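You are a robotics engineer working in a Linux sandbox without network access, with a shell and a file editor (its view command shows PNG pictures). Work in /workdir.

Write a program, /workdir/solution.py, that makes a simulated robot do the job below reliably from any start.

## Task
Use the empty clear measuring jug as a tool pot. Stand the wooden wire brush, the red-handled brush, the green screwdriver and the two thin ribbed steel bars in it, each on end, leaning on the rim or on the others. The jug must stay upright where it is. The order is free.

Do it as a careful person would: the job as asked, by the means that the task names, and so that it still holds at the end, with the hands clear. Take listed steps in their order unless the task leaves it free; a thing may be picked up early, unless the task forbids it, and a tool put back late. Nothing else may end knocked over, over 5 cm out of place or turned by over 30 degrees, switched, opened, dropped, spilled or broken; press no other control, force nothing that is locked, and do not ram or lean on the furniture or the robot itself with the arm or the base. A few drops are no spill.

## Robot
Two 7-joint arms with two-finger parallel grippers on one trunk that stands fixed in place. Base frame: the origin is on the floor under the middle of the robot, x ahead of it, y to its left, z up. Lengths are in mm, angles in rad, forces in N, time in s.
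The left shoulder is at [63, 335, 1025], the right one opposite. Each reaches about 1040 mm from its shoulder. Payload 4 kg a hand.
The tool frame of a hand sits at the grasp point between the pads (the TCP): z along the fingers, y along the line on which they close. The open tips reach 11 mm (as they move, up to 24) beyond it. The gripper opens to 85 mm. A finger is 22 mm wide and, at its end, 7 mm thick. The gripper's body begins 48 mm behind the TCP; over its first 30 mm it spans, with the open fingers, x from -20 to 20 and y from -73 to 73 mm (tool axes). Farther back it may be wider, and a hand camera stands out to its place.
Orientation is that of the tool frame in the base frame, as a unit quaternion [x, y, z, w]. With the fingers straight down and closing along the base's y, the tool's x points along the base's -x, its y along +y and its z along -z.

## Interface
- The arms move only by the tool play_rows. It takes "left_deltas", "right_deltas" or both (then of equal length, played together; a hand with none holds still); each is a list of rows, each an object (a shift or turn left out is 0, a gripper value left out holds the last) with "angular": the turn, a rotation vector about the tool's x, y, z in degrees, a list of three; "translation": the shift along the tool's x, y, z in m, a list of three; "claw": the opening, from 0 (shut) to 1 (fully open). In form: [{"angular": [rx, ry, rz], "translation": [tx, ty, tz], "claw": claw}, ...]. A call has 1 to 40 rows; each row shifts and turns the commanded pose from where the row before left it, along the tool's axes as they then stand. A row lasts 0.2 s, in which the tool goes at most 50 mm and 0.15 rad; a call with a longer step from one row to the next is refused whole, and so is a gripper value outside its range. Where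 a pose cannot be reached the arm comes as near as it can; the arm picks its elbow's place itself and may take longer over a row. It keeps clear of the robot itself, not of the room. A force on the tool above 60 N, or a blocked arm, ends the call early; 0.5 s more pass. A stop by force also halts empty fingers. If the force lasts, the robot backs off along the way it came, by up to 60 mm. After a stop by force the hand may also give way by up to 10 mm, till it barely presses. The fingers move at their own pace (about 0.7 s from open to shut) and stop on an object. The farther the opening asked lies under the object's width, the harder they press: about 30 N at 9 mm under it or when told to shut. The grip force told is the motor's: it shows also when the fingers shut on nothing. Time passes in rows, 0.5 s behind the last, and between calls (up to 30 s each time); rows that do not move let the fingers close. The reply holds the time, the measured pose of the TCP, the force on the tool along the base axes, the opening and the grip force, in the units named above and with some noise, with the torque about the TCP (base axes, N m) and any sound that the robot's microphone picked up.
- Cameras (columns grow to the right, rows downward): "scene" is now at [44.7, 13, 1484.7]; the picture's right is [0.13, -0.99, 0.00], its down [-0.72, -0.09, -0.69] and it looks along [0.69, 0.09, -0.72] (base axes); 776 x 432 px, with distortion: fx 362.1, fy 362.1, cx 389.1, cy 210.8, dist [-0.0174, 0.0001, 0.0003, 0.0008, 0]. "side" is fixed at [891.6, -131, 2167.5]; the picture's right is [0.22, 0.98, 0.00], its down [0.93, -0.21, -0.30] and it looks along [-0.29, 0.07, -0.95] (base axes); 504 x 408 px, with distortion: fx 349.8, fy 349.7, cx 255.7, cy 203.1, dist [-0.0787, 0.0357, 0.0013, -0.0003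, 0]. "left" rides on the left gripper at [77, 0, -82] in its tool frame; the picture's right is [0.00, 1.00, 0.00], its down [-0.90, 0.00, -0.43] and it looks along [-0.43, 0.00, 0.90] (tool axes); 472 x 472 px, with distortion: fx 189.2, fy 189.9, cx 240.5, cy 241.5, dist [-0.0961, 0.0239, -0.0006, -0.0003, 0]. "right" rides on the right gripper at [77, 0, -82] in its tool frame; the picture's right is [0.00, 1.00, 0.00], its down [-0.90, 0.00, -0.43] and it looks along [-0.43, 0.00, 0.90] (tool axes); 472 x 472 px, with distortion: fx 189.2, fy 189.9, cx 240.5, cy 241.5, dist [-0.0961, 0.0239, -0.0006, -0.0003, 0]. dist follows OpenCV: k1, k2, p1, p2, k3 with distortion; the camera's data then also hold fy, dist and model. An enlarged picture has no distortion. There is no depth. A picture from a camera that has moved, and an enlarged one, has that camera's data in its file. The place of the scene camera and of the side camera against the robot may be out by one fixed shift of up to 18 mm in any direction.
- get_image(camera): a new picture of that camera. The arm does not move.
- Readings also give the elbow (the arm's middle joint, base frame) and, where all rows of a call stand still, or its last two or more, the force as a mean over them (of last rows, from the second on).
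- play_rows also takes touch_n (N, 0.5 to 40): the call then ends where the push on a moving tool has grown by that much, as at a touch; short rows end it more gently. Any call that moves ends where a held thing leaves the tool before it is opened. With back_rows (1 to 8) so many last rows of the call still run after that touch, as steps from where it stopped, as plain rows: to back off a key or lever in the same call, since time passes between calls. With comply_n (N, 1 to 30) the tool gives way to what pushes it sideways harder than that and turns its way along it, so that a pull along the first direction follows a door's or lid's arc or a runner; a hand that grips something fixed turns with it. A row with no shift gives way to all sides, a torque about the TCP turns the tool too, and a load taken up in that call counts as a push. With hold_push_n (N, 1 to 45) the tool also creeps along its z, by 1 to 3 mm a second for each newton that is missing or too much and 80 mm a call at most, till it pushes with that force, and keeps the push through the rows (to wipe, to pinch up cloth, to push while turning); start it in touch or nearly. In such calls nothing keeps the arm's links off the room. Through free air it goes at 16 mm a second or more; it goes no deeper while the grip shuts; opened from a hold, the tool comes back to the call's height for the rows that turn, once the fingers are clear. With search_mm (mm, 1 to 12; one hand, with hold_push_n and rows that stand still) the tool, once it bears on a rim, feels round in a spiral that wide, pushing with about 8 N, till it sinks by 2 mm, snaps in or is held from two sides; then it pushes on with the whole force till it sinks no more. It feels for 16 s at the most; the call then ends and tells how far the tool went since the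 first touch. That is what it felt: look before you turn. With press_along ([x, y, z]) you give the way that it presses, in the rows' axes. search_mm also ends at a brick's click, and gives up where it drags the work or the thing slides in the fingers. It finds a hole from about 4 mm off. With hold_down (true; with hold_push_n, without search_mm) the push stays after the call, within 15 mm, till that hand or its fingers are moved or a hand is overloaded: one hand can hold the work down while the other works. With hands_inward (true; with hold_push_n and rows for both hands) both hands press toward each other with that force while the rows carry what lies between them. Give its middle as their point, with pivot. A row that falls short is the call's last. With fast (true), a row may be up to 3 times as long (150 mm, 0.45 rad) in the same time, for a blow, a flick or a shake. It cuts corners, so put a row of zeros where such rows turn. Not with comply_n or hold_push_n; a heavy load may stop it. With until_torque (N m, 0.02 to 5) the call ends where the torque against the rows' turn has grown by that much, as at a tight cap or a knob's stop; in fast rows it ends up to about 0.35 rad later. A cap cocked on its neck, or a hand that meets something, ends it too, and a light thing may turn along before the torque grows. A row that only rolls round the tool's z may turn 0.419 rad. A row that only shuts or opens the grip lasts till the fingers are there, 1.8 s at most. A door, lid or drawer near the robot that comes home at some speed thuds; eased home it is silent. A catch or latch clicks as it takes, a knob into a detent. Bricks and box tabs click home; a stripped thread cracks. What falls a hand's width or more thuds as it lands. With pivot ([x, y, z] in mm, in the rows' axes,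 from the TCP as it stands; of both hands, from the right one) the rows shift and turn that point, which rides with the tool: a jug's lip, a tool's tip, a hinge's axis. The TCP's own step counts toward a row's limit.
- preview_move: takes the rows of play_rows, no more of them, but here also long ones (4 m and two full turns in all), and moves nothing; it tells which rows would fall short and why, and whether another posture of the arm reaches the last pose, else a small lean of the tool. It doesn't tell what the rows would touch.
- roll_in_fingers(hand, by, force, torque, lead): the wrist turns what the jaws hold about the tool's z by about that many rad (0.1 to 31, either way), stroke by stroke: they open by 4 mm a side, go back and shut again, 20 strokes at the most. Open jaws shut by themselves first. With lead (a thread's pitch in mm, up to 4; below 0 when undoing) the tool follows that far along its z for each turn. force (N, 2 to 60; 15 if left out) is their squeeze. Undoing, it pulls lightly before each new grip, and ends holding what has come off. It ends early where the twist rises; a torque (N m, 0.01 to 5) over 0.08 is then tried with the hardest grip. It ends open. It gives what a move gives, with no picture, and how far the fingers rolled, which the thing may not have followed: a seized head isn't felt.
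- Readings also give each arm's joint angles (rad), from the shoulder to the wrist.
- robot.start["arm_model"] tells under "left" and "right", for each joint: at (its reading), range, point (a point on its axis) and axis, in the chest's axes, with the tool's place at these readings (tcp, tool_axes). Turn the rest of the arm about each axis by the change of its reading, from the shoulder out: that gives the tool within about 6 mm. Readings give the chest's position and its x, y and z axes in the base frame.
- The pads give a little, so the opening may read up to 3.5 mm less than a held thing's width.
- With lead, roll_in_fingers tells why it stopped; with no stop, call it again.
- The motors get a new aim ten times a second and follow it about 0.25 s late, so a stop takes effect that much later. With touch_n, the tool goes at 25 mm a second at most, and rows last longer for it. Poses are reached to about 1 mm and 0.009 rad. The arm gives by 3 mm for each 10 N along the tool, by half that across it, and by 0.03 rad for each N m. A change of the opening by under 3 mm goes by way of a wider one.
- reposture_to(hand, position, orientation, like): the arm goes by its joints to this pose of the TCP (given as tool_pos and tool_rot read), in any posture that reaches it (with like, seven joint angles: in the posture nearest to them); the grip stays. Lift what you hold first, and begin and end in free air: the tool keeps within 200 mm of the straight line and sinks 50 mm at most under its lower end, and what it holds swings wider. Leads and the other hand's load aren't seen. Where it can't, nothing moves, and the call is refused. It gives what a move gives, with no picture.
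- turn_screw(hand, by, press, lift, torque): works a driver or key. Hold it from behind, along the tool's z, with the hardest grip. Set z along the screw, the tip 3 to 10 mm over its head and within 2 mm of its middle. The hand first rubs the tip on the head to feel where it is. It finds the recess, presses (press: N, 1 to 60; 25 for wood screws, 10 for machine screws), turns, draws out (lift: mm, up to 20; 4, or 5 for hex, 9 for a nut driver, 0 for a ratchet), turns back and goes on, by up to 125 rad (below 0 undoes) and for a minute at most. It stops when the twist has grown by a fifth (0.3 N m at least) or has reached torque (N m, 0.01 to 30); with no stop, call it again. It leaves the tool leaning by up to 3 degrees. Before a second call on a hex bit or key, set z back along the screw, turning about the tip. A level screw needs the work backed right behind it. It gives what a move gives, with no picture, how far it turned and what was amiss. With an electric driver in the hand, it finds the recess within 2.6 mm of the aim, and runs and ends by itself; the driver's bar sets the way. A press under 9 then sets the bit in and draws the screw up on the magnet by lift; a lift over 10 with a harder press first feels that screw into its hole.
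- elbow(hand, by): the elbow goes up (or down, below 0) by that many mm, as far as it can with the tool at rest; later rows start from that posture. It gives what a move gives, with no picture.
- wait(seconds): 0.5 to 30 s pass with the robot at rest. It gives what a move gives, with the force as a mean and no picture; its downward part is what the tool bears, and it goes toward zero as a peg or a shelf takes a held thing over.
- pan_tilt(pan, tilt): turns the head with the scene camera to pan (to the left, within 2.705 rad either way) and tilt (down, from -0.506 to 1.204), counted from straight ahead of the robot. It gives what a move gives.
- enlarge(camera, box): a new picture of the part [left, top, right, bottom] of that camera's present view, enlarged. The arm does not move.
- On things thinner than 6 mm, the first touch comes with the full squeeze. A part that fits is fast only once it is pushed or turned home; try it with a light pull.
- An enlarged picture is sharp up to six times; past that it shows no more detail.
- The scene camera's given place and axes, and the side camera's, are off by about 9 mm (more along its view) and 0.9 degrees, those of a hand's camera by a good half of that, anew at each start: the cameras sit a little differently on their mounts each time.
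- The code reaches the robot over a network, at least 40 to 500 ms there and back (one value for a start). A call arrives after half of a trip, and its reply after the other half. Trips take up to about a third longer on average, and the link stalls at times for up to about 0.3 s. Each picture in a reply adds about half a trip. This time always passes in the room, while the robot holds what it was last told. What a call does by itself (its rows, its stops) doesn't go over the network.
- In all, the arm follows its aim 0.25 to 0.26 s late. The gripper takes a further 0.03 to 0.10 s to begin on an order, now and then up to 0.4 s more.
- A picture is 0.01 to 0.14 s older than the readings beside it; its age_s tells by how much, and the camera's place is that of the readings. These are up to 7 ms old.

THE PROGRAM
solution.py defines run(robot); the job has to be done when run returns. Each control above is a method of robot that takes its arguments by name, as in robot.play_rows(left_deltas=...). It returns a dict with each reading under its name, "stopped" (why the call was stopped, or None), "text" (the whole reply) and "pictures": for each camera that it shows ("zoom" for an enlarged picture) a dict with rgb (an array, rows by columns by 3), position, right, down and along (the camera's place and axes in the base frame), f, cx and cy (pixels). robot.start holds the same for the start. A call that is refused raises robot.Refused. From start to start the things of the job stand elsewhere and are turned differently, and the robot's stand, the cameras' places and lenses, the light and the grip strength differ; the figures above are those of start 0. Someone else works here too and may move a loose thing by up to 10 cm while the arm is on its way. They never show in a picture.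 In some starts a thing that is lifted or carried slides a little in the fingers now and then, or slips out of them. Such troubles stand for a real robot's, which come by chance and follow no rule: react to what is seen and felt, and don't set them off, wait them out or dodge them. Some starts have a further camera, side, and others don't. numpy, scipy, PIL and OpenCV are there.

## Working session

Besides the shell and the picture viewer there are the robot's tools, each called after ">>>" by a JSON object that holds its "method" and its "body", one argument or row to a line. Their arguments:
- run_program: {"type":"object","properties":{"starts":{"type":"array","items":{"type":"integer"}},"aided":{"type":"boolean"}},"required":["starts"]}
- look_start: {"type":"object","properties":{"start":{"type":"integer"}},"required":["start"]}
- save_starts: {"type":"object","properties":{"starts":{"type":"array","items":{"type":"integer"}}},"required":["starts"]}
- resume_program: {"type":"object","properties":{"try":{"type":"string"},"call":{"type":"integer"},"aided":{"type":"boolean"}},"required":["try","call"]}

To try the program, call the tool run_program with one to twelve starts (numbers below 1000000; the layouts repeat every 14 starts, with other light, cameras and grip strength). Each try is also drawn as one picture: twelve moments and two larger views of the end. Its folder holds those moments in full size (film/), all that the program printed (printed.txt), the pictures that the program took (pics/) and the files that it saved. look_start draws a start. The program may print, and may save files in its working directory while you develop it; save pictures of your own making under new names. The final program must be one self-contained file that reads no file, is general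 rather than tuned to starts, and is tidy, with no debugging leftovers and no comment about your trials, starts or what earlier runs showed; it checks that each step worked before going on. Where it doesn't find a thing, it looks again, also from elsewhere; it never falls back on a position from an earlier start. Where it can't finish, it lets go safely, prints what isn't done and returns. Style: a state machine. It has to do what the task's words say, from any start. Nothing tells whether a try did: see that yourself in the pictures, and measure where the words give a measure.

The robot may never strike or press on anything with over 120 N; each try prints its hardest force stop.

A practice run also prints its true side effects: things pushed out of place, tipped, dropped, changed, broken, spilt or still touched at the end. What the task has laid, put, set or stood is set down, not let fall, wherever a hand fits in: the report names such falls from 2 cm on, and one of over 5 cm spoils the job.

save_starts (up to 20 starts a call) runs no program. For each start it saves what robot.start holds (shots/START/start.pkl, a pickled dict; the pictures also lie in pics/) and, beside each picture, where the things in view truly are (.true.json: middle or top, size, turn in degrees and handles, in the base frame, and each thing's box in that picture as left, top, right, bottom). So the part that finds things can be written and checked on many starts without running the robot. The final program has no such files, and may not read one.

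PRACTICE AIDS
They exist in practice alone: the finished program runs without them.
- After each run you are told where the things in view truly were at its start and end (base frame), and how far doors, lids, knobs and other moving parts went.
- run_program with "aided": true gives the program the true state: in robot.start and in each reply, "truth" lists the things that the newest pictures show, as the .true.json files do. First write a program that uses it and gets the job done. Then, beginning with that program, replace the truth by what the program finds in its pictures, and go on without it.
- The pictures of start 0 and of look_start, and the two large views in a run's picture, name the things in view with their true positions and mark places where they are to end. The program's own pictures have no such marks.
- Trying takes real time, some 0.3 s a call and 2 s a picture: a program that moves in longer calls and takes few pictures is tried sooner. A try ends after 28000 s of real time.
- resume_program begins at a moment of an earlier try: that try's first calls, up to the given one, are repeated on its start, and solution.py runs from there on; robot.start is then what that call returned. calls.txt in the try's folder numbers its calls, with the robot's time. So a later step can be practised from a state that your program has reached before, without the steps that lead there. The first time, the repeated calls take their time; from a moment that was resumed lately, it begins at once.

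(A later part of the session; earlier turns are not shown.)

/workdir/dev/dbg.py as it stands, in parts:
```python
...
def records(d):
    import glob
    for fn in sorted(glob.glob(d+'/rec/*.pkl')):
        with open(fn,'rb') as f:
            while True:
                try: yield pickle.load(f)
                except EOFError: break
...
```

>>> {"method": "run_program", "body": {
  "starts": [1007,1008,1009,1010,1011,1012,1013]
}}

```text
start 1007: the program ran to its end; ended at 681 s after 333 calls; force stops 0; side effects: none; picture: runs/027_start1007/film.png
truly, at the start (base frame, mm): wire brush middle [701.0, -440.0, 920.0], turned 19.0 degrees; measuring jug middle [620.0, 19.0, 972.0], turned 101.0 degrees; grease brush middle [629.0, 487.0, 908.0], turned -9.0 degrees; cross screwdriver middle [921.0, 260.0, 915.0], turned -63.0 degrees; ribbed cross bar middle [660.0, -231.0, 904.0], turned 150.0 degrees; ribbed cross bar middle [734.0, -126.0, 904.0], turned -173.0 degrees
truly, at the end (base frame, mm): wire brush middle [610.0, -17.0, 1027.0], turned -129.0 degrees; measuring jug middle [620.0, 19.0, 972.0], turned 101.0 degrees; grease brush middle [606.0, 40.0, 1013.0], turned 119.0 degrees; cross screwdriver middle [638.0, -10.0, 991.0], turned 86.0 degrees; ribbed cross bar middle [672.0, 7.0, 1028.0], turned 11.0 degrees; ribbed cross bar middle [579.0, -15.0, 1025.0], turned -114.0 degrees; steel test coupon middle [678.0, -550.0, 905.0], turned -80.0 degrees
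truly, parts that move: left workbench drawer slides from 0 (shut) to 415 (open) mm: 0 at the start, 0 to 0 on the way, 0 at the end; vice jaw slides from 0 (shut) to 80 (open) mm: -0 at the start, -0 to -0 on the way, -0 at the end; vice screw bar turns from 0 (shut) to 200 (open) degrees: -0 at the start, -0 to -0 on the way, -0 at the end; right workbench drawer slides from 0 (shut) to 415 (open) mm: 0 at the start, 0 to 0 on the way, 0 at the end; parts scale tare button slides from 0 (shut) to 2 (open) mm: -0 at the start, -0 to -0 on the way, -0 at the end; bench grinder switch turns from -7 (shut) to 7 (open) degrees: -7 at the start, -7 to -7 on the way, -7 at the end; bench grinder wheels turns from 0 (shut) to 180 (open) degrees: 0 at the start, 0 to 0 on the way, 0 at the end
The green screwdriver slipped out of the fingers.
The red-handled brush slipped out of the fingers.
All five tools stand in the jug.

start 1008: the program ran to its end; ended at 540 s after 273 calls; force stops 0; side effects: none; picture: runs/027_start1008/film.png
truly, at the start (base frame, mm): wire brush middle [728.0, -376.0, 920.0], turned 155.0 degrees; measuring jug middle [716.0, 77.0, 972.0], turned 2.0 degrees; grease brush middle [573.0, 475.0, 908.0], turned -80.0 degrees; cross screwdriver middle [817.0, 412.0, 915.0], turned 173.0 degrees; ribbed cross bar middle [649.0, -255.0, 904.0], turned 178.0 degrees; ribbed cross bar middle [603.0, -165.0, 904.0], turned 10.0 degrees
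truly, at the end (base frame, mm): wire brush middle [689.0, 57.0, 1025.0], turned -128.0 degrees; measuring jug middle [716.0, 77.0, 972.0], turned 2.0 degrees; grease brush middle [677.0, 109.0, 1014.0], turned 133.0 degrees; cross screwdriver middle [718.0, 81.0, 996.0], turned 115.0 degrees; ribbed cross bar middle [658.0, 78.0, 1012.0], turned -168.0 degrees; ribbed cross bar middle [707.0, 32.0, 1024.0], turned 109.0 degrees; spattered gas nozzle middle [848.0, -140.0, 1022.0], turned 0.0 degrees; rebar offcut middle [735.0, 560.0, 912.0], turned -93.0 degrees; rebar offcut middle [757.0, 560.0, 912.0], turned -91.0 degrees; offcut tin middle [768.0, 560.0, 925.0], turned -90.0 degrees; steel test coupon middle [628.0, -500.0, 905.0], turned -80.0 degrees; rebar offcut middle [779.0, 560.0, 912.0], turned -89.0 degrees; bending pin middle [848.0, 170.0, 965.0], turned 0.0 degrees; left workbench drawer middle [695.0, 404.0, 778.0], slid to 0.0 (shut 0.0, open 415.0); rebar offcut middle [801.0, 560.0, 912.0], turned -87.0 degrees; steel test coupon middle [718.0, -500.0, 905.0], turned -97.0 degrees
truly, parts that move: left workbench drawer slides from 0 (shut) to 415 (open) mm: 0 at the start, 0 to 0 on the way, 0 at the end; vice jaw slides from 0 (shut) to 80 (open) mm: -0 at the start, -0 to -0 on the way, -0 at the end; vice screw bar turns from 0 (shut) to 200 (open) degrees: -0 at the start, -0 to -0 on the way, -0 at the end; parts scale tare button slides from 0 (shut) to 2 (open) mm: -0 at the start, -0 to -0 on the way, -0 at the end; right workbench drawer slides from 0 (shut) to 415 (open) mm: 0 at the start, 0 to 0 on the way, 0 at the end; bench grinder switch turns from -7 (shut) to 7 (open) degrees: -7 at the start, -7 to -7 on the way, -7 at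 the end
The green screwdriver slipped out of the fingers.
The wire brush couldn't be gripped there.
All five tools stand in the jug.

start 1009: the program ran to its end; ended at 618 s after 266 calls; force stops 0; side effects: none; picture: runs/027_start1009/film.png
truly, at the start (base frame, mm): wire brush middle [657.0, -339.0, 920.0], turned -161.0 degrees; measuring jug middle [572.0, 6.0, 972.0], turned 140.0 degrees; grease brush middle [616.0, 473.0, 908.0], turned 102.0 degrees; cross screwdriver middle [810.0, 248.0, 915.0], turned 4.0 degrees; ribbed cross bar middle [697.0, -234.0, 904.0], turned 168.0 degrees; ribbed cross bar middle [656.0, -158.0, 904.0], turned 170.0 degrees
truly, at the end (base frame, mm): wire brush middle [564.0, -32.0, 1037.0], turned -119.0 degrees; measuring jug middle [573.0, 9.0, 972.0], turned 138.0 degrees; grease brush middle [585.0, 37.0, 1013.0], turned 87.0 degrees; cross screwdriver middle [590.0, -6.0, 992.0], turned 135.0 degrees; ribbed cross bar middle [590.0, -49.0, 1026.0], turned -81.0 degrees; ribbed cross bar middle [626.0, 6.0, 1022.0], turned 18.0 degrees; steel test coupon middle [628.0, -500.0, 905.0], turned -80.0 degrees
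truly, parts that move: left workbench drawer slides from 0 (shut) to 415 (open) mm: 0 at the start, 0 to 0 on the way, 0 at the end; vice jaw slides from 0 (shut) to 80 (open) mm: -0 at the start, -0 to -0 on the way, -0 at the end; vice screw bar turns from 0 (shut) to 200 (open) degrees: -0 at the start, -0 to -0 on the way, -0 at the end; parts scale tare button slides from 0 (shut) to 2 (open) mm: -0 at the start, -0 to -0 on the way, -0 at the end; right workbench drawer slides from 0 (shut) to 415 (open) mm: 0 at the start, 0 to 0 on the way, 0 at the end; bench grinder switch turns from -7 (shut) to 7 (open) degrees: -7 at the start, -7 to -7 on the way, -7 at the end
The green screwdriver couldn't be gripped there.
The steel bar didn't reach the jug's floor.
All five tools stand in the jug.

start 1010: the program ran to its end; ended at 492 s after 239 calls; force stops 0; side effects: none; picture: runs/027_start1010/film.png
truly, at the start (base frame, mm): wire brush middle [589.0, -485.0, 920.0], turned -79.0 degrees; measuring jug middle [713.0, 125.0, 972.0], turned 170.0 degrees; grease brush middle [681.0, 442.0, 908.0], turned -62.0 degrees; cross screwdriver middle [710.0, 276.0, 915.0], turned 165.0 degrees; ribbed cross bar middle [754.0, -309.0, 904.0], turned 121.0 degrees; ribbed cross bar middle [677.0, -109.0, 904.0], turned 175.0 degrees
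truly, at the end (base frame, mm): wire brush middle [704.0, 99.0, 1034.0], turned -132.0 degrees; measuring jug middle [712.0, 126.0, 972.0], turned 172.0 degrees; grease brush middle [705.0, 156.0, 1013.0], turned 125.0 degrees; cross screwdriver middle [746.0, 110.0, 1002.0], turned 119.0 degrees; ribbed cross bar middle [699.0, 130.0, 1009.0], turned -179.0 degrees; ribbed cross bar middle [736.0, 77.0, 1025.0], turned -80.0 degrees; spattered gas nozzle middle [898.0, -140.0, 1022.0], turned 0.0 degrees; rebar offcut middle [785.0, 560.0, 912.0], turned -93.0 degrees; rebar offcut middle [807.0, 560.0, 912.0], turned -91.0 degrees; offcut tin middle [818.0, 560.0, 925.0], turned -90.0 degrees; rebar offcut middle [829.0, 560.0, 912.0], turned -89.0 degrees; vice jaw middle [558.0, 760.0, 970.0], slid to -0.0 (shut 0.0, open 80.0); rebar offcut middle [851.0, 560.0, 912.0], turned -87.0 degrees; left workbench drawer middle [745.0, 404.0, 778.0], slid to 0.0 (shut 0.0, open 415.0); vice screw bar middle [483.0, 760.0, 946.0], turned to -0.0 degrees (shut 0.0, open 200.0); bending pin middle [898.0, 70.0, 965.0], turned 0.0 degrees
truly, parts that move: left workbench drawer slides from 0 (shut) to 415 (open) mm: 0 at the start, 0 to 0 on the way, 0 at the end; vice jaw slides from 0 (shut) to 80 (open) mm: -0 at the start, -0 to -0 on the way, -0 at the end; vice screw bar turns from 0 (shut) to 200 (open) degrees: -0 at the start, -0 to -0 on the way, -0 at the end; parts scale tare button slides from 0 (shut) to 2 (open) mm: -0 at the start, -0 to -0 on the way, -0 at the end; right workbench drawer slides from 0 (shut) to 415 (open) mm: 0 at the start, 0 to 0 on the way, 0 at the end; bench grinder switch turns from -7 (shut) to 7 (open) degrees: -7 at the start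, -7 to -7 on the way, -7 at the end
The red-handled brush isn't where it was.
All five tools stand in the jug.

start 1011: the program ran to its end; ended at 518 s after 258 calls; force stops 0; side effects: none; picture: runs/027_start1011/film.png
truly, at the start (base frame, mm): wire brush middle [669.0, -465.0, 920.0], turned -178.0 degrees; measuring jug middle [696.0, 44.0, 972.0], turned 35.0 degrees; grease brush middle [694.0, 316.0, 908.0], turned 84.0 degrees; cross screwdriver middle [813.0, 310.0, 915.0], turned 93.0 degrees; ribbed cross bar middle [721.0, -390.0, 904.0], turned -177.0 degrees; ribbed cross bar middle [668.0, -114.0, 904.0], turned -163.0 degrees
truly, at the end (base frame, mm): wire brush middle [669.0, 16.0, 1024.0], turned -128.0 degrees; measuring jug middle [696.0, 45.0, 972.0], turned 36.0 degrees; grease brush middle [663.0, 68.0, 1012.0], turned 135.0 degrees; cross screwdriver middle [700.0, 37.0, 996.0], turned 111.0 degrees; ribbed cross bar middle [638.0, 8.0, 1020.0], turned -125.0 degrees; ribbed cross bar middle [686.0, -11.0, 1026.0], turned -81.0 degrees; spattered gas nozzle middle [898.0, -190.0, 1022.0], turned 0.0 degrees; rebar offcut middle [785.0, 510.0, 912.0], turned -93.0 degrees; rebar offcut middle [807.0, 510.0, 912.0], turned -91.0 degrees; steel test coupon middle [678.0, -550.0, 905.0], turned -80.0 degrees; offcut tin middle [818.0, 510.0, 925.0], turned -90.0 degrees; left workbench drawer middle [745.0, 354.0, 778.0], slid to 0.0 (shut 0.0, open 415.0); vice jaw middle [558.0, 710.0, 970.0], slid to -0.0 (shut 0.0, open 80.0); rebar offcut middle [829.0, 510.0, 912.0], turned -89.0 degrees
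truly, parts that move: left workbench drawer slides from 0 (shut) to 415 (open) mm: 0 at the start, 0 to 0 on the way, 0 at the end; vice jaw slides from 0 (shut) to 80 (open) mm: -0 at the start, -0 to -0 on the way, -0 at the end; vice screw bar turns from 0 (shut) to 200 (open) degrees: -0 at the start, -0 to -0 on the way, -0 at the end; right workbench drawer slides from 0 (shut) to 415 (open) mm: 0 at the start, 0 to 0 on the way, 0 at the end; parts scale tare button slides from 0 (shut) to 2 (open) mm: -0 at the start, -0 to -0 on the way, -0 at the end; bench grinder switch turns from -7 (shut) to 7 (open) degrees: -7 at the start, -7 to -7 on the way, -7 at the end
The green screwdriver couldn't be gripped there.
All five tools stand in the jug.

start 1012: the program ran to its end; ended at 708 s after 279 calls; force stops 0; side effects: none; picture: runs/027_start1012/film.png
truly, at the start (base frame, mm): wire brush middle [651.0, -405.0, 920.0], turned 165.0 degrees; measuring jug middle [785.0, -27.0, 972.0], turned -101.0 degrees; grease brush middle [682.0, 349.0, 908.0], turned -23.0 degrees; cross screwdriver middle [605.0, 8.0, 915.0], turned -101.0 degrees; ribbed cross bar middle [638.0, -271.0, 904.0], turned 170.0 degrees; ribbed cross bar middle [680.0, 3.0, 904.0], turned -94.0 degrees
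truly, at the end (base frame, mm): wire brush middle [778.0, -33.0, 1025.0], turned -131.0 degrees; measuring jug middle [786.0, -27.0, 972.0], turned -102.0 degrees; grease brush middle [765.0, 17.0, 1013.0], turned 159.0 degrees; cross screwdriver middle [804.0, -16.0, 995.0], turned 107.0 degrees; ribbed cross bar middle [743.0, -20.0, 1024.0], turned 26.0 degrees; ribbed cross bar middle [799.0, 40.0, 1023.0], turned -96.0 degrees; spattered gas nozzle middle [898.0, -190.0, 1022.0], turned 0.0 degrees; bending pin middle [898.0, 120.0, 965.0], turned 0.0 degrees; steel test coupon middle [678.0, -550.0, 905.0], turned -80.0 degrees; rebar offcut middle [785.0, 510.0, 912.0], turned -93.0 degrees; steel test coupon middle [768.0, -550.0, 905.0], turned -97.0 degrees; rebar offcut middle [807.0, 510.0, 912.0], turned -91.0 degrees; offcut tin middle [818.0, 510.0, 925.0], turned -90.0 degrees; left workbench drawer middle [745.0, 354.0, 778.0], slid to 0.0 (shut 0.0, open 415.0); rebar offcut middle [829.0, 510.0, 912.0], turned -89.0 degrees; bending pin middle [898.0, 20.0, 965.0], turned 0.0 degrees
truly, parts that move: left workbench drawer slides from 0 (shut) to 415 (open) mm: 0 at the start, 0 to 0 on the way, 0 at the end; vice jaw slides from 0 (shut) to 80 (open) mm: -0 at the start, -0 to -0 on the way, -0 at the end; vice screw bar turns from 0 (shut) to 200 (open) degrees: -0 at the start, -0 to -0 on the way, -0 at the end; right workbench drawer slides from 0 (shut) to 415 (open) mm: 0 at the start, 0 to 0 on the way, 0 at the end; parts scale tare button slides from 0 (shut) to 2 (open) mm: -0 at the start, -0 to -0 on the way, -0 at the end
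The wire brush isn't where it was.
The steel bar didn't reach the jug's floor.
The steel bar didn't reach the jug's floor.
The steel bar didn't reach the jug's floor.
All five tools stand in the jug.

start 1013: the program ran to its end; ended at 612 s after 302 calls; force stops 0; side effects: none; picture: runs/027_start1013/film.png
truly, at the start (base frame, mm): wire brush middle [665.0, -380.0, 920.0], turned -2.0 degrees; measuring jug middle [663.0, 1.0, 972.0], turned 124.0 degrees; grease brush middle [584.0, 255.0, 908.0], turned 94.0 degrees; cross screwdriver middle [821.0, 279.0, 915.0], turned 137.0 degrees; ribbed cross bar middle [738.0, -168.0, 904.0], turned 168.0 degrees; ribbed cross bar middle [700.0, -120.0, 904.0], turned 0.0 degrees
truly, at the end (base frame, mm): wire brush middle [662.0, -48.0, 1038.0], turned -105.0 degrees; measuring jug middle [663.0, 1.0, 972.0], turned 124.0 degrees; grease brush middle [653.0, 20.0, 1011.0], turned 124.0 degrees; cross screwdriver middle [699.0, -16.0, 1005.0], turned 160.0 degrees; ribbed cross bar middle [623.0, -11.0, 1027.0], turned 176.0 degrees; ribbed cross bar middle [631.0, -26.0, 1021.0], turned 7.0 degrees; steel test coupon middle [678.0, -500.0, 905.0], turned -80.0 degrees; steel test coupon middle [768.0, -500.0, 905.0], turned -97.0 degrees; spattered gas nozzle middle [898.0, -140.0, 1022.0], turned 0.0 degrees; bending pin middle [898.0, 170.0, 965.0], turned 0.0 degrees
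truly, parts that move: left workbench drawer slides from 0 (shut) to 415 (open) mm: 0 at the start, 0 to 0 on the way, 0 at the end; vice jaw slides from 0 (shut) to 80 (open) mm: -0 at the start, -0 to -0 on the way, -0 at the end; vice screw bar turns from 0 (shut) to 200 (open) degrees: -0 at the start, -0 to -0 on the way, -0 at the end; parts scale tare button slides from 0 (shut) to 2 (open) mm: -0 at the start, -0 to -0 on the way, -0 at the end; right workbench drawer slides from 0 (shut) to 415 (open) mm: 0 at the start, 0 to 0 on the way, 0 at the end; bench grinder switch turns from -7 (shut) to 7 (open) degrees: -7 at the start, -7 to -7 on the way, -7 at the end; bench grinder wheels turns from 0 (shut) to 180 (open) degrees: 0 at the start, 0 to 0 on the way, 0 at the end
The red-handled brush slipped out of the fingers.
All five tools stand in the jug.
```

```bash
cd /workdir/dev; cat endv.py; python endv.py 027
```

```text
"""endv.py RUN: the last three enlarged pictures of each try, one row a try."""
import sys,glob,cv2,numpy as np
rows=[]
for d in sorted(glob.glob(f'/workdir/runs/{sys.argv[1]}*')):
    if sys.argv[2:] and d.split('start')[-1] not in sys.argv[2:]: continue
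    fs=sorted(glob.glob(d+'/pics/*zoom*.png')+glob.glob(d+'/pics/*zoom*.jpg'))[-3:]
    ims=[]
    for f in fs:
        im=cv2.imread(f); h,w=im.shape[:2]; m=min(h,w); ims.append(cv2.resize(im[(h-m)//2:(h+m)//2,(w-m)//2:(w+m)//2],(300,300),interpolation=cv2.INTER_AREA))
    r=np.hstack(ims); cv2.putText(r,d.split('/')[-1],(4,18),0,.6,(0,255,255),2); rows.append(r)
if len(rows)>3:
    rows+=[rows[0]*0]*(len(rows)%2); rows=[np.hstack(rows[i:i+2]) for i in range(0,len(rows),2)]
cv2.imwrite('/workdir/pics/a.png',np.vstack(rows))
```

View /workdir/pics/a.png

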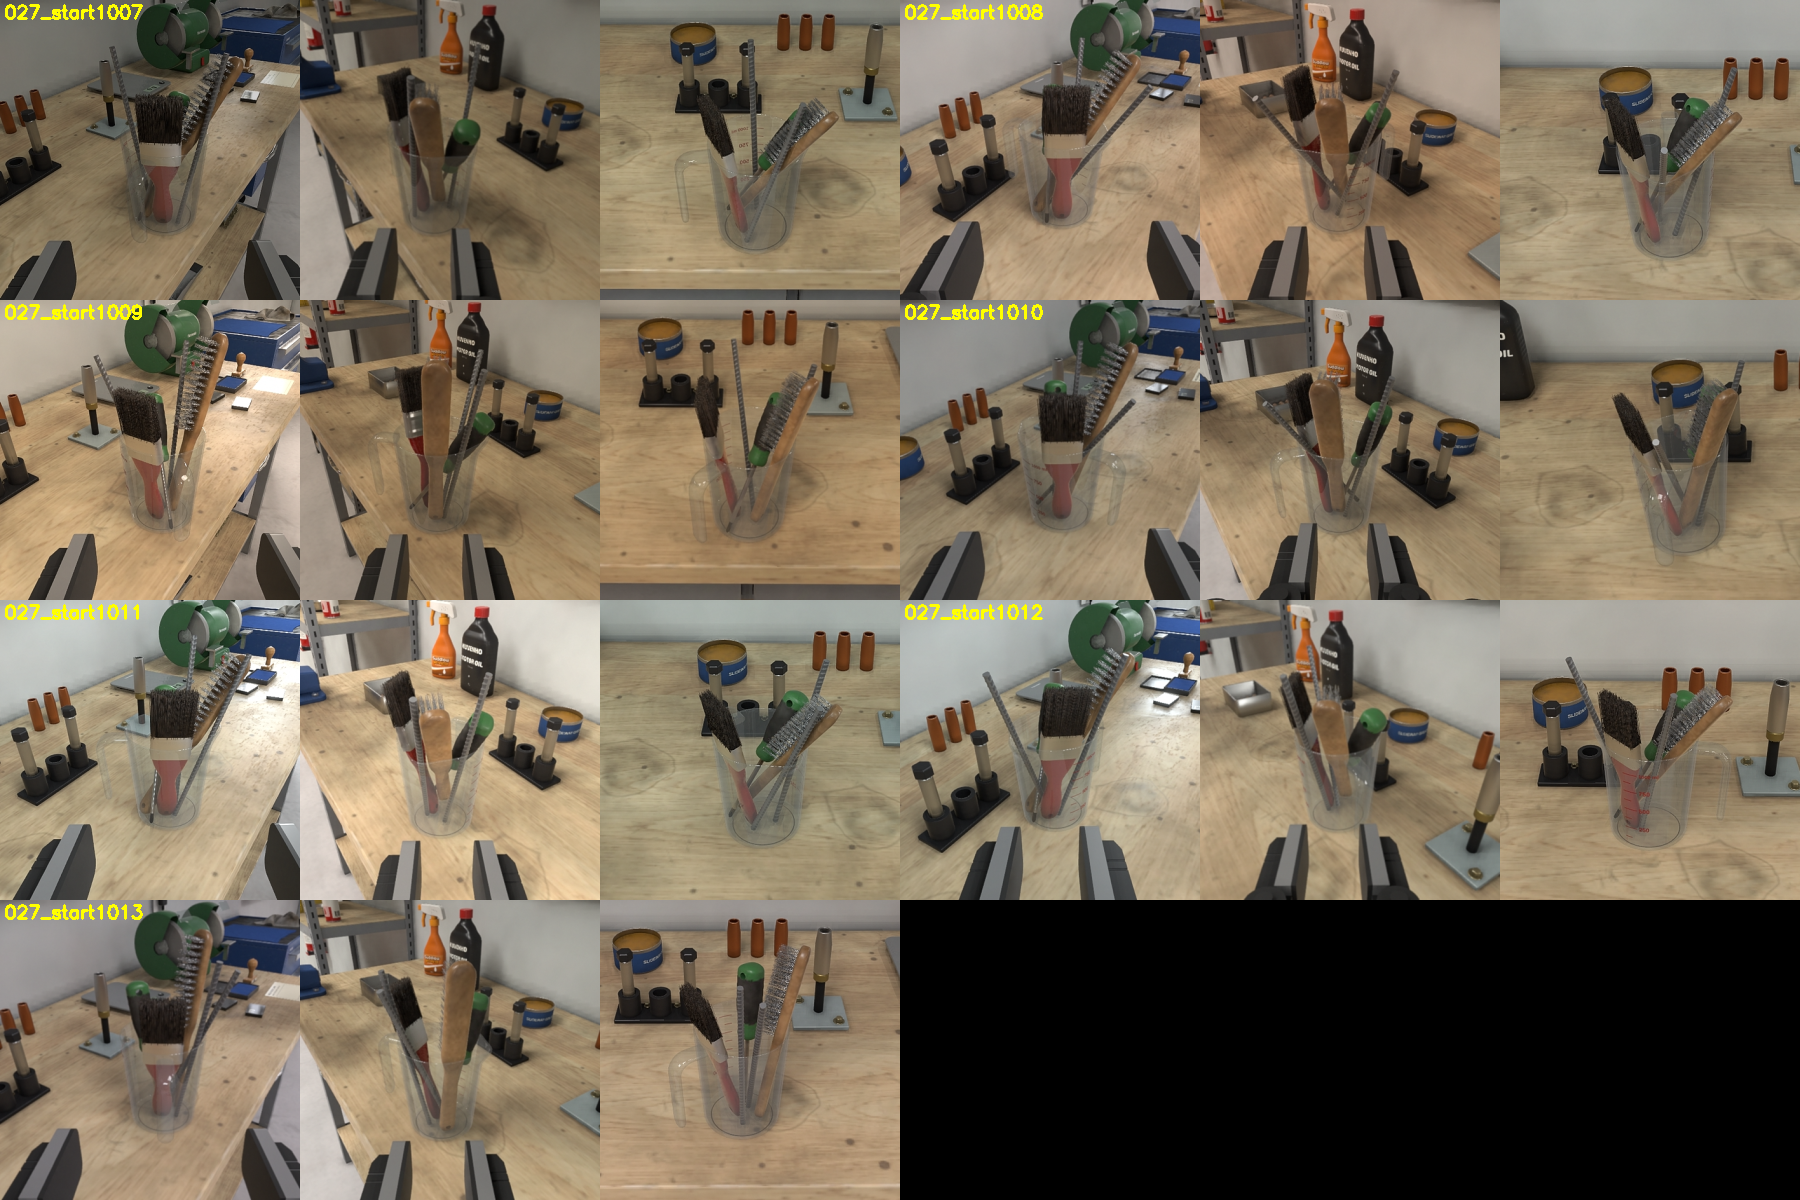

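>>> {"method": "run_program", "body": {
  "starts": [1014,1015,1016,1017,1018,1019,1020]
}}

```text
start 1014: the program ran to its end; ended at 500 s after 225 calls; force stops 0; side effects: none; picture: runs/028_start1014/film.png
truly, at the start (base frame, mm): wire brush middle [652.0, -175.0, 920.0], turned 176.0 degrees; measuring jug middle [729.0, 6.0, 972.0], turned -4.0 degrees; grease brush middle [717.0, 319.0, 908.0], turned -18.0 degrees; cross screwdriver middle [553.0, 224.0, 915.0], turned 80.0 degrees; ribbed cross bar middle [625.0, -370.0, 904.0], turned 153.0 degrees; ribbed cross bar middle [650.0, -120.0, 904.0], turned 0.0 degrees
truly, at the end (base frame, mm): wire brush middle [691.0, -22.0, 1038.0], turned -127.0 degrees; measuring jug middle [729.0, 6.0, 972.0], turned -4.0 degrees; grease brush middle [694.0, 40.0, 1013.0], turned 124.0 degrees; cross screwdriver middle [733.0, -9.0, 1004.0], turned 135.0 degrees; ribbed cross bar middle [725.0, -40.0, 1027.0], turned -74.0 degrees; ribbed cross bar middle [663.0, -3.0, 1026.0], turned 24.0 degrees; steel test coupon middle [628.0, -500.0, 905.0], turned -80.0 degrees; spattered gas nozzle middle [848.0, -140.0, 1022.0], turned 0.0 degrees; bending pin middle [848.0, 170.0, 965.0], turned 0.0 degrees; steel test coupon middle [718.0, -500.0, 905.0], turned -97.0 degrees; bending pin middle [848.0, 70.0, 965.0], turned 0.0 degrees; rebar offcut middle [735.0, 560.0, 912.0], turned -93.0 degrees; left workbench drawer middle [695.0, 404.0, 778.0], slid to 0.0 (shut 0.0, open 415.0); right workbench drawer middle [695.0, -404.0, 778.0], slid to 0.0 (shut 0.0, open 415.0); rebar offcut middle [757.0, 560.0, 912.0], turned -91.0 degrees; offcut tin middle [768.0, 560.0, 925.0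], turned -90.0 degrees
truly, parts that move: left workbench drawer slides from 0 (shut) to 415 (open) mm: 0 at the start, 0 to 0 on the way, 0 at the end; vice jaw slides from 0 (shut) to 80 (open) mm: -0 at the start, -0 to -0 on the way, -0 at the end; vice screw bar turns from 0 (shut) to 200 (open) degrees: -0 at the start, -0 to -0 on the way, -0 at the end; parts scale tare button slides from 0 (shut) to 2 (open) mm: -0 at the start, -0 to -0 on the way, -0 at the end; right workbench drawer slides from 0 (shut) to 415 (open) mm: 0 at the start, 0 to 0 on the way, 0 at the end
The green screwdriver isn't where it was.
All five tools stand in the jug.

start 1015: the program ran to its end; ended at 511 s after 214 calls; force stops 0; side effects: none; picture: runs/028_start1015/film.png
truly, at the start (base frame, mm): wire brush middle [722.0, -362.0, 920.0], turned 166.0 degrees; measuring jug middle [694.0, 84.0, 972.0], turned 95.0 degrees; grease brush middle [651.0, 369.0, 908.0], turned 77.0 degrees; cross screwdriver middle [869.0, 280.0, 915.0], turned 52.0 degrees; ribbed cross bar middle [672.0, -232.0, 904.0], turned 10.0 degrees; ribbed cross bar middle [641.0, -107.0, 904.0], turned 14.0 degrees
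truly, at the end (base frame, mm): wire brush middle [686.0, 46.0, 1025.0], turned -130.0 degrees; measuring jug middle [693.0, 83.0, 972.0], turned 95.0 degrees; grease brush middle [684.0, 106.0, 1013.0], turned 108.0 degrees; cross screwdriver middle [708.0, 65.0, 995.0], turned 102.0 degrees; ribbed cross bar middle [647.0, 85.0, 1028.0], turned -22.0 degrees; ribbed cross bar middle [656.0, 45.0, 1024.0], turned 57.0 degrees; rebar offcut middle [785.0, 510.0, 912.0], turned -93.0 degrees; spattered gas nozzle middle [898.0, -190.0, 1022.0], turned 0.0 degrees; rebar offcut middle [807.0, 510.0, 912.0], turned -91.0 degrees; offcut tin middle [818.0, 510.0, 925.0], turned -90.0 degrees; vice jaw middle [558.0, 710.0, 970.0], slid to -0.0 (shut 0.0, open 80.0); rebar offcut middle [829.0, 510.0, 912.0], turned -89.0 degrees; vice screw bar middle [483.0, 710.0, 946.0], turned to -0.0 degrees (shut 0.0, open 200.0); left workbench drawer middle [745.0, 354.0, 778.0], slid to 0.0 (shut 0.0, open 415.0); rebar offcut middle [851.0, 510.0, 912.0], turned -87.0 degrees
truly, parts that move: left workbench drawer slides from 0 (shut) to 415 (open) mm: 0 at the start, 0 to 0 on the way, 0 at the end; vice jaw slides from 0 (shut) to 80 (open) mm: -0 at the start, -0 to -0 on the way, -0 at the end; vice screw bar turns from 0 (shut) to 200 (open) degrees: -0 at the start, -0 to -0 on the way, -0 at the end; right workbench drawer slides from 0 (shut) to 415 (open) mm: 0 at the start, 0 to 0 on the way, 0 at the end; parts scale tare button slides from 0 (shut) to 2 (open) mm: -0 at the start, -0 to -0 on the way, -0 at the end
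The green screwdriver isn't where it was.
All five tools stand in the jug.

start 1016: the program ran to its end; ended at 563 s after 282 calls; force stops 0; side effects: none; picture: runs/028_start1016/film.png
truly, at the start (base frame, mm): wire brush middle [750.0, -414.0, 920.0], turned 171.0 degrees; measuring jug middle [744.0, -7.0, 972.0], turned 81.0 degrees; grease brush middle [842.0, 309.0, 908.0], turned 169.0 degrees; cross screwdriver middle [703.0, 151.0, 915.0], turned -13.0 degrees; ribbed cross bar middle [832.0, -258.0, 904.0], turned 170.0 degrees; ribbed cross bar middle [656.0, -147.0, 904.0], turned -172.0 degrees
truly, at the end (base frame, mm): wire brush middle [735.0, -47.0, 1025.0], turned -126.0 degrees; measuring jug middle [744.0, -6.0, 972.0], turned 81.0 degrees; grease brush middle [725.0, 12.0, 1012.0], turned 126.0 degrees; cross screwdriver middle [764.0, -23.0, 998.0], turned 100.0 degrees; ribbed cross bar middle [693.0, -21.0, 1027.0], turned -176.0 degrees; ribbed cross bar middle [699.0, -2.0, 1025.0], turned 144.0 degrees; spattered gas nozzle middle [898.0, -190.0, 1022.0], turned 0.0 degrees; steel test coupon middle [678.0, -550.0, 905.0], turned -80.0 degrees; bending pin middle [898.0, 120.0, 965.0], turned 0.0 degrees; steel test coupon middle [768.0, -550.0, 905.0], turned -97.0 degrees; rebar offcut middle [785.0, 510.0, 912.0], turned -93.0 degrees; rebar offcut middle [807.0, 510.0, 912.0], turned -91.0 degrees; left workbench drawer middle [745.0, 354.0, 778.0], slid to 0.0 (shut 0.0, open 415.0); offcut tin middle [818.0, 510.0, 925.0], turned -90.0 degrees; rebar offcut middle [829.0, 510.0, 912.0], turned -89.0 degrees; bending pin middle [898.0, 20.0, 965.0], turned 0.0 degrees
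truly, parts that move: left workbench drawer slides from 0 (shut) to 415 (open) mm: 0 at the start, 0 to 0 on the way, 0 at the end; vice jaw slides from 0 (shut) to 80 (open) mm: -0 at the start, -0 to -0 on the way, -0 at the end; vice screw bar turns from 0 (shut) to 200 (open) degrees: -0 at the start, -0 to -0 on the way, -0 at the end; right workbench drawer slides from 0 (shut) to 415 (open) mm: 0 at the start, 0 to 0 on the way, 0 at the end; parts scale tare button slides from 0 (shut) to 2 (open) mm: -0 at the start, -0 to -0 on the way, -0 at the end
The red-handled brush slipped out of the fingers.
The steel bar couldn't be gripped there.
The steel bar couldn't be gripped there.
All five tools stand in the jug.

start 1017: the program ran to its end; ended at 591 s after 274 calls; force stops 0; side effects: none; picture: runs/028_start1017/film.png
truly, at the start (base frame, mm): wire brush middle [807.0, -369.0, 920.0], turned 30.0 degrees; measuring jug middle [785.0, 50.0, 972.0], turned 0.0 degrees; grease brush middle [703.0, 457.0, 908.0], turned 48.0 degrees; cross screwdriver middle [725.0, 196.0, 915.0], turned -26.0 degrees; ribbed cross bar middle [651.0, -184.0, 904.0], turned 86.0 degrees; ribbed cross bar middle [816.0, -140.0, 904.0], turned -149.0 degrees
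truly, at the end (base frame, mm): wire brush middle [762.0, 29.0, 1025.0], turned -123.0 degrees; measuring jug middle [785.0, 50.0, 972.0], turned 0.0 degrees; grease brush middle [749.0, 84.0, 1013.0], turned 120.0 degrees; cross screwdriver middle [787.0, 55.0, 996.0], turned 121.0 degrees; ribbed cross bar middle [729.0, 49.0, 1013.0], turned 16.0 degrees; ribbed cross bar middle [789.0, 7.0, 1025.0], turned -66.0 degrees; spattered gas nozzle middle [948.0, -140.0, 1022.0], turned 0.0 degrees; steel test coupon middle [728.0, -500.0, 905.0], turned -80.0 degrees; rebar offcut middle [835.0, 560.0, 912.0], turned -93.0 degrees; bending pin middle [948.0, 170.0, 965.0], turned 0.0 degrees; rebar offcut middle [857.0, 560.0, 912.0], turned -91.0 degrees; left workbench drawer middle [795.0, 404.0, 778.0], slid to 0.0 (shut 0.0, open 415.0); offcut tin middle [868.0, 560.0, 925.0], turned -90.0 degrees; steel test coupon middle [818.0, -500.0, 905.0], turned -97.0 degrees; rebar offcut middle [879.0, 560.0, 912.0], turned -89.0 degrees
truly, parts that move: vice jaw slides from 0 (shut) to 80 (open) mm: -0 at the start, -0 to -0 on the way, -0 at the end; vice screw bar turns from 0 (shut) to 200 (open) degrees: -0 at the start, -0 to -0 on the way, -0 at the end; right workbench drawer slides from 0 (shut) to 415 (open) mm: 0 at the start, 0 to 0 on the way, 0 at the end; parts scale tare button slides from 0 (shut) to 2 (open) mm: -0 at the start, -0 to -0 on the way, -0 at the end; left workbench drawer slides from 0 (shut) to 415 (open) mm: 0 at the start, 0 to 0 on the way, 0 at the end; bench grinder switch turns from -7 (shut) to 7 (open) degrees: -7 at the start, -7 to -7 on the way, -7 at the end; bench grinder wheels turns from 0 (shut) to 180 (open) degrees: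 0 at the start, 0 to 0 on the way, 0 at the end
The red-handled brush isn't where it was.
All five tools stand in the jug.

start 1018: the program ran to its end; ended at 808 s after 389 calls; force stops 0; side effects: none; picture: runs/028_start1018/film.png
truly, at the start (base frame, mm): wire brush middle [759.0, -321.0, 920.0], turned 176.0 degrees; measuring jug middle [621.0, -118.0, 972.0], turned -14.0 degrees; grease brush middle [840.0, 321.0, 908.0], turned 9.0 degrees; cross screwdriver middle [626.0, 169.0, 915.0], turned 5.0 degrees; ribbed cross bar middle [749.0, -418.0, 904.0], turned 8.0 degrees; ribbed cross bar middle [727.0, -264.0, 904.0], turned -179.0 degrees
truly, at the end (base frame, mm): wire brush middle [606.0, -135.0, 1025.0], turned -85.0 degrees; measuring jug middle [623.0, -116.0, 972.0], turned -17.0 degrees; grease brush middle [583.0, -119.0, 1010.0], turned -83.0 degrees; cross screwdriver middle [611.0, -103.0, 991.0], turned -77.0 degrees; ribbed cross bar middle [632.0, -85.0, 1015.0], turned -108.0 degrees; ribbed cross bar middle [654.0, -96.0, 1026.0], turned 21.0 degrees; steel test coupon middle [678.0, -500.0, 905.0], turned -80.0 degrees; steel test coupon middle [768.0, -500.0, 905.0], turned -97.0 degrees; bending pin middle [898.0, 170.0, 965.0], turned 0.0 degrees
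truly, parts that move: left workbench drawer slides from 0 (shut) to 415 (open) mm: 0 at the start, 0 to 0 on the way, 0 at the end; vice jaw slides from 0 (shut) to 80 (open) mm: -0 at the start, -0 to -0 on the way, -0 at the end; vice screw bar turns from 0 (shut) to 200 (open) degrees: -0 at the start, -0 to -0 on the way, -0 at the end; parts scale tare button slides from 0 (shut) to 2 (open) mm: -0 at the start, -0 to -0 on the way, -0 at the end; right workbench drawer slides from 0 (shut) to 415 (open) mm: 0 at the start, 0 to 0 on the way, 0 at the end; bench grinder switch turns from -7 (shut) to 7 (open) degrees: -7 at the start, -7 to -7 on the way, -7 at the end; bench grinder wheels turns from 0 (shut) to 180 (open) degrees: 0 at the start, 0 to 0 on the way, 0 at the end
The green screwdriver slipped out of the fingers.
The step SEARCH was cut short: stopped (left hand): the held thing left the tool; the commanded pose is now the measured one
The green screwdriver slipped out of the fingers.
The green screwdriver didn't reach the jug's floor.
The wire brush couldn't be gripped there.
All five tools stand in the jug.

start 1019: the program ran to its end; ended at 590 s after 284 calls; force stops 0; side effects: none; picture: runs/028_start1019/film.png
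truly, at the start (base frame, mm): wire brush middle [736.0, -381.0, 920.0], turned 169.0 degrees; measuring jug middle [680.0, 149.0, 972.0], turned 146.0 degrees; grease brush middle [706.0, 553.0, 908.0], turned -101.0 degrees; cross screwdriver middle [837.0, 354.0, 915.0], turned 156.0 degrees; ribbed cross bar middle [728.0, -235.0, 904.0], turned 14.0 degrees; ribbed cross bar middle [729.0, 14.0, 904.0], turned -4.0 degrees
truly, at the end (base frame, mm): wire brush middle [687.0, 118.0, 1025.0], turned -121.0 degrees; measuring jug middle [680.0, 149.0, 972.0], turned 146.0 degrees; grease brush middle [672.0, 174.0, 1013.0], turned 150.0 degrees; cross screwdriver middle [718.0, 136.0, 992.0], turned 112.0 degrees; ribbed cross bar middle [659.0, 113.0, 1021.0], turned 65.0 degrees; ribbed cross bar middle [654.0, 126.0, 1016.0], turned 69.0 degrees; rebar offcut middle [785.0, 560.0, 912.0], turned -93.0 degrees; vice jaw middle [558.0, 760.0, 970.0], slid to -0.0 (shut 0.0, open 80.0); spattered gas nozzle middle [898.0, -140.0, 1022.0], turned 0.0 degrees; rebar offcut middle [807.0, 560.0, 912.0], turned -91.0 degrees; vice screw bar middle [483.0, 760.0, 946.0], turned to -0.0 degrees (shut 0.0, open 200.0); offcut tin middle [818.0, 560.0, 925.0], turned -90.0 degrees; rebar offcut middle [829.0, 560.0, 912.0], turned -89.0 degrees; rebar offcut middle [851.0, 560.0, 912.0], turned -87.0 degrees; left workbench drawer middle [745.0, 404.0, 778.0], slid to 0.0 (shut 0.0, open 415.0)
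truly, parts that move: left workbench drawer slides from 0 (shut) to 415 (open) mm: 0 at the start, 0 to 0 on the way, 0 at the end; vice jaw slides from 0 (shut) to 80 (open) mm: -0 at the start, -0 to -0 on the way, -0 at the end; vice screw bar turns from 0 (shut) to 200 (open) degrees: -0 at the start, -0 to -0 on the way, -0 at the end; parts scale tare button slides from 0 (shut) to 2 (open) mm: -0 at the start, -0 to -0 on the way, -0 at the end; right workbench drawer slides from 0 (shut) to 415 (open) mm: 0 at the start, 0 to 0 on the way, 0 at the end
The steel bar didn't reach the jug's floor.
All five tools stand in the jug.

start 1020: the program ran to its end; ended at 752 s after 356 calls; force stops 0; side effects: none; picture: runs/028_start1020/film.png
truly, at the start (base frame, mm): wire brush middle [783.0, -401.0, 920.0], turned 1.0 degrees; measuring jug middle [750.0, 54.0, 972.0], turned 68.0 degrees; grease brush middle [861.0, 424.0, 908.0], turned -176.0 degrees; cross screwdriver middle [907.0, 257.0, 915.0], turned 174.0 degrees; ribbed cross bar middle [751.0, -329.0, 904.0], turned 169.0 degrees; ribbed cross bar middle [635.0, -67.0, 904.0], turned -85.0 degrees
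truly, at the end (base frame, mm): wire brush middle [722.0, -1.0, 1031.0], turned -128.0 degrees; measuring jug middle [750.0, 47.0, 972.0], turned 53.0 degrees; grease brush middle [738.0, 73.0, 1012.0], turned 133.0 degrees; cross screwdriver middle [757.0, 14.0, 1004.0], turned 120.0 degrees; ribbed cross bar middle [694.0, 49.0, 1027.0], turned 157.0 degrees; ribbed cross bar middle [709.0, 18.0, 1010.0], turned -118.0 degrees; steel test coupon middle [728.0, -500.0, 905.0], turned -80.0 degrees; spattered gas nozzle middle [948.0, -140.0, 1022.0], turned 0.0 degrees; rebar offcut middle [835.0, 560.0, 912.0], turned -93.0 degrees; steel test coupon middle [818.0, -500.0, 905.0], turned -97.0 degrees; bending pin middle [948.0, 170.0, 965.0], turned 0.0 degrees; left workbench drawer middle [795.0, 404.0, 778.0], slid to 0.0 (shut 0.0, open 415.0); rebar offcut middle [857.0, 560.0, 912.0], turned -91.0 degrees
truly, parts that move: vice jaw slides from 0 (shut) to 80 (open) mm: -0 at the start, -0 to -0 on the way, -0 at the end; vice screw bar turns from 0 (shut) to 200 (open) degrees: -0 at the start, -0 to -0 on the way, -0 at the end; parts scale tare button slides from 0 (shut) to 2 (open) mm: -0 at the start, -0 to -0 on the way, -0 at the end; left workbench drawer slides from 0 (shut) to 415 (open) mm: 0 at the start, 0 to 0 on the way, 0 at the end; anti-spatter spray bottle trigger turns from 0 (shut) to 20 (open) degrees: -0 at the start, -0 to -0 on the way, -0 at the end; right workbench drawer slides from 0 (shut) to 415 (open) mm: 0 at the start, 0 to 0 on the way, 0 at the end; bench grinder switch turns from -7 (shut) to 7 (open) degrees: -7 at the start, -7 to -7 on the way, -7 at the end; bench grinder wheels turns from 0 (shut) to 180 (open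) degrees: 0 at the start, 0 to 0 on the way, 0 at the end
The wire brush slipped out of the fingers.
The wire brush slipped out of the fingers.
All five tools stand in the jug.
```

```bash
cd /workdir/dev; python endv.py 028
```

```text
(no output)
```

View /workdir/pics/a.png

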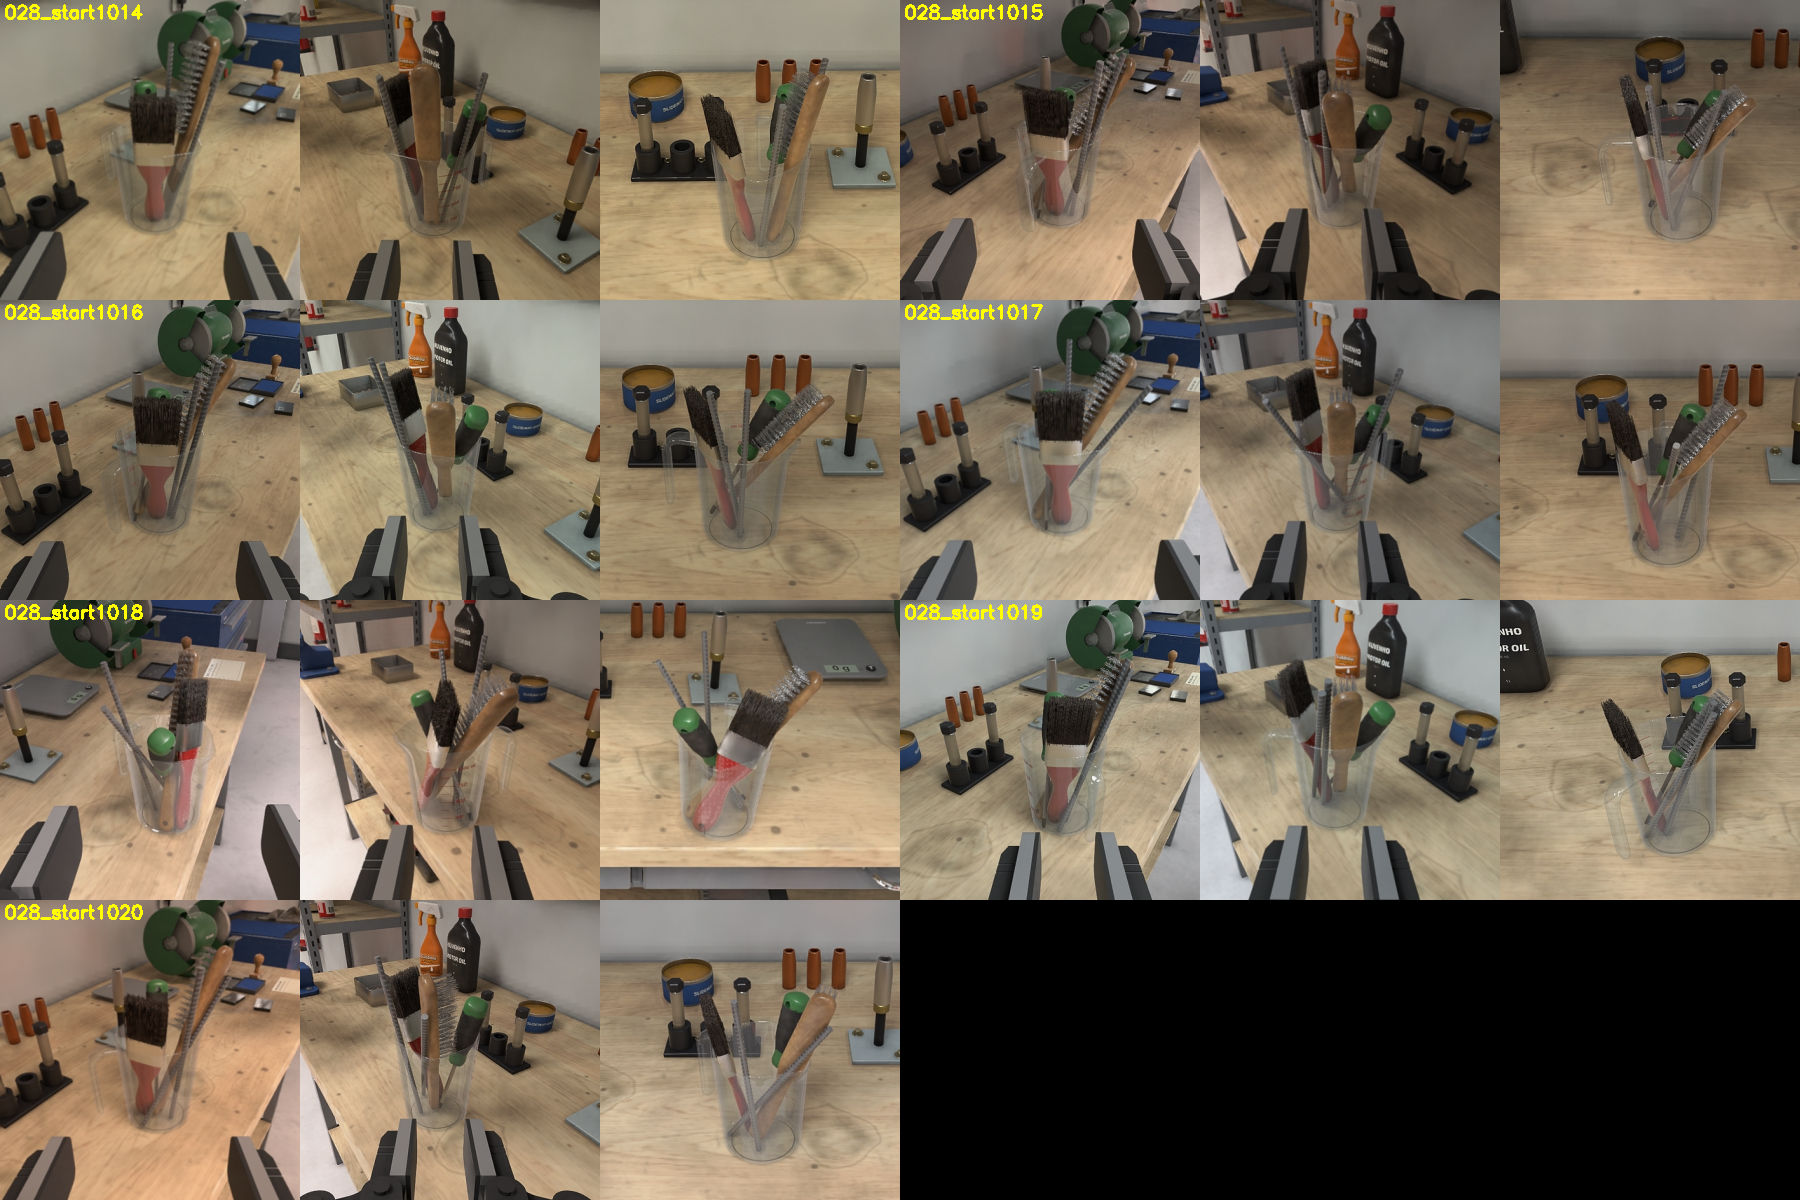

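```bash
cd /workdir/dev; cat > /tmp/tin.py <<'EOF'
from dbg import *
last={}
for i,x in enumerate(records('/workdir/runs/026_start62')):
    if i==0 or isinstance(x[2],str): continue
    for t in x[2].get('truth') or []:
        if t['name']=='offcut tin':
            c=np.array(t['centre'])
            if 'c' not in last or np.abs(c-last['c']).max()>1: print(i,x[0],c,t['yaw'],'prev seen',last.get('i'))
            last['c']=c; last['i']=i
EOF
PYTHONPATH=. python /tmp/tin.py; cat pv.py; grep -n '^== ' ../runs/026_start62/log.txt | head -24 | cut -c1-150
```

```text
"""pv.py DIR n n n ...: a sheet of the try's pictures by call number."""
import sys,glob,cv2,numpy as np
d='/workdir/runs/'+sys.argv[1]
calls=[l.split() for l in open(d+'/calls.txt')]
ns=[int(c[0]) for c in calls if c[3]=='enlarge']; fs=sorted(glob.glob(d+'/pics/*zoom.png'),key=lambda f:int(f.split('/')[-1].split('_')[0]))
F=dict(zip(ns,fs)); S=400; ims=[]
for n in map(int,sys.argv[2:]):
    im=cv2.imread(F[n]); h,w=im.shape[:2]; m=min(h,w); im=cv2.resize(im[(h-m)//2:(h+m)//2,(w-m)//2:(w+m)//2],(S,S),interpolation=cv2.INTER_AREA); cv2.putText(im,str(n),(4,20),0,.7,(0,255,255),2); ims.append(im)
ims+=[ims[0]*0]*(-len(ims)%4 if len(ims)>4 else 0)
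cv2.imwrite('/workdir/pics/a.png',np.vstack([np.hstack(ims[i:i+4]) for i in range(0,len(ims),4)]))
1:== SURVEY t0 cpu0
15:== CHOOSE t36.4 cpu26
17:== REACH t66.3 cpu29 left green screwdriver Drag(s=np.float64(73.0), shift=array([16.7, 78.2, -0. ]), bearing=-100, pitch=60) direct=False
22:== DRAG t78.1 cpu29
30:== CHOOSE t93.9 cpu30
31:== REACH t93.9 cpu32 left green screwdriver Grasp(s=180, slant=75, roll=0, flip=1, spare=30) direct=True
35:== GRIP t101.2 cpu33
43:== CARRY t115.0 cpu33
50:== LOWER t124.5 cpu35
59:== RELEASE t141.4 cpu36
62:== INSPECT t146.2 cpu36
69:== CHOOSE t153.3 cpu37
70:== REACH t153.3 cpu42 left red-handled brush Drag(s=np.float64(15.0), shift=array([-76.7,  22.9,  -0. ]), bearing=-100, pitch=60) direct=False
74:== DRAG t163.8 cpu42
81:== CHOOSE t180.0 cpu43
82:== REACH t180.0 cpu43 left red-handled brush Grasp(s=180, slant=90, roll=0, flip=1, spare=30) direct=True
87:== GRIP t188.9 cpu43
95:== CARRY t201.4 cpu44
107:== LOWER t223.8 cpu46
118:== RELEASE t247.4 cpu48
121:== INSPECT t252.3 cpu48
126:== CHOOSE t254.9 cpu49
127:== REACH t254.9 cpu52 right wire brush Drag(s=np.float64(15.0), shift=array([79.8, -6.2,  0. ]), bearing=40, pitch=60) direct=False
133:== DRAG t263.9 cpu52Traceback (most recent call last):
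  File "/tmp/tin.py", line 1, in <module>
    from dbg import *
  File "/workdir/dev/dbg.py", line 4, in <module>
    import sol
  File "/workdir/dev/sol.py", line 14, in <module>
    import cv2
ModuleNotFoundError: No module named 'cv2'
```

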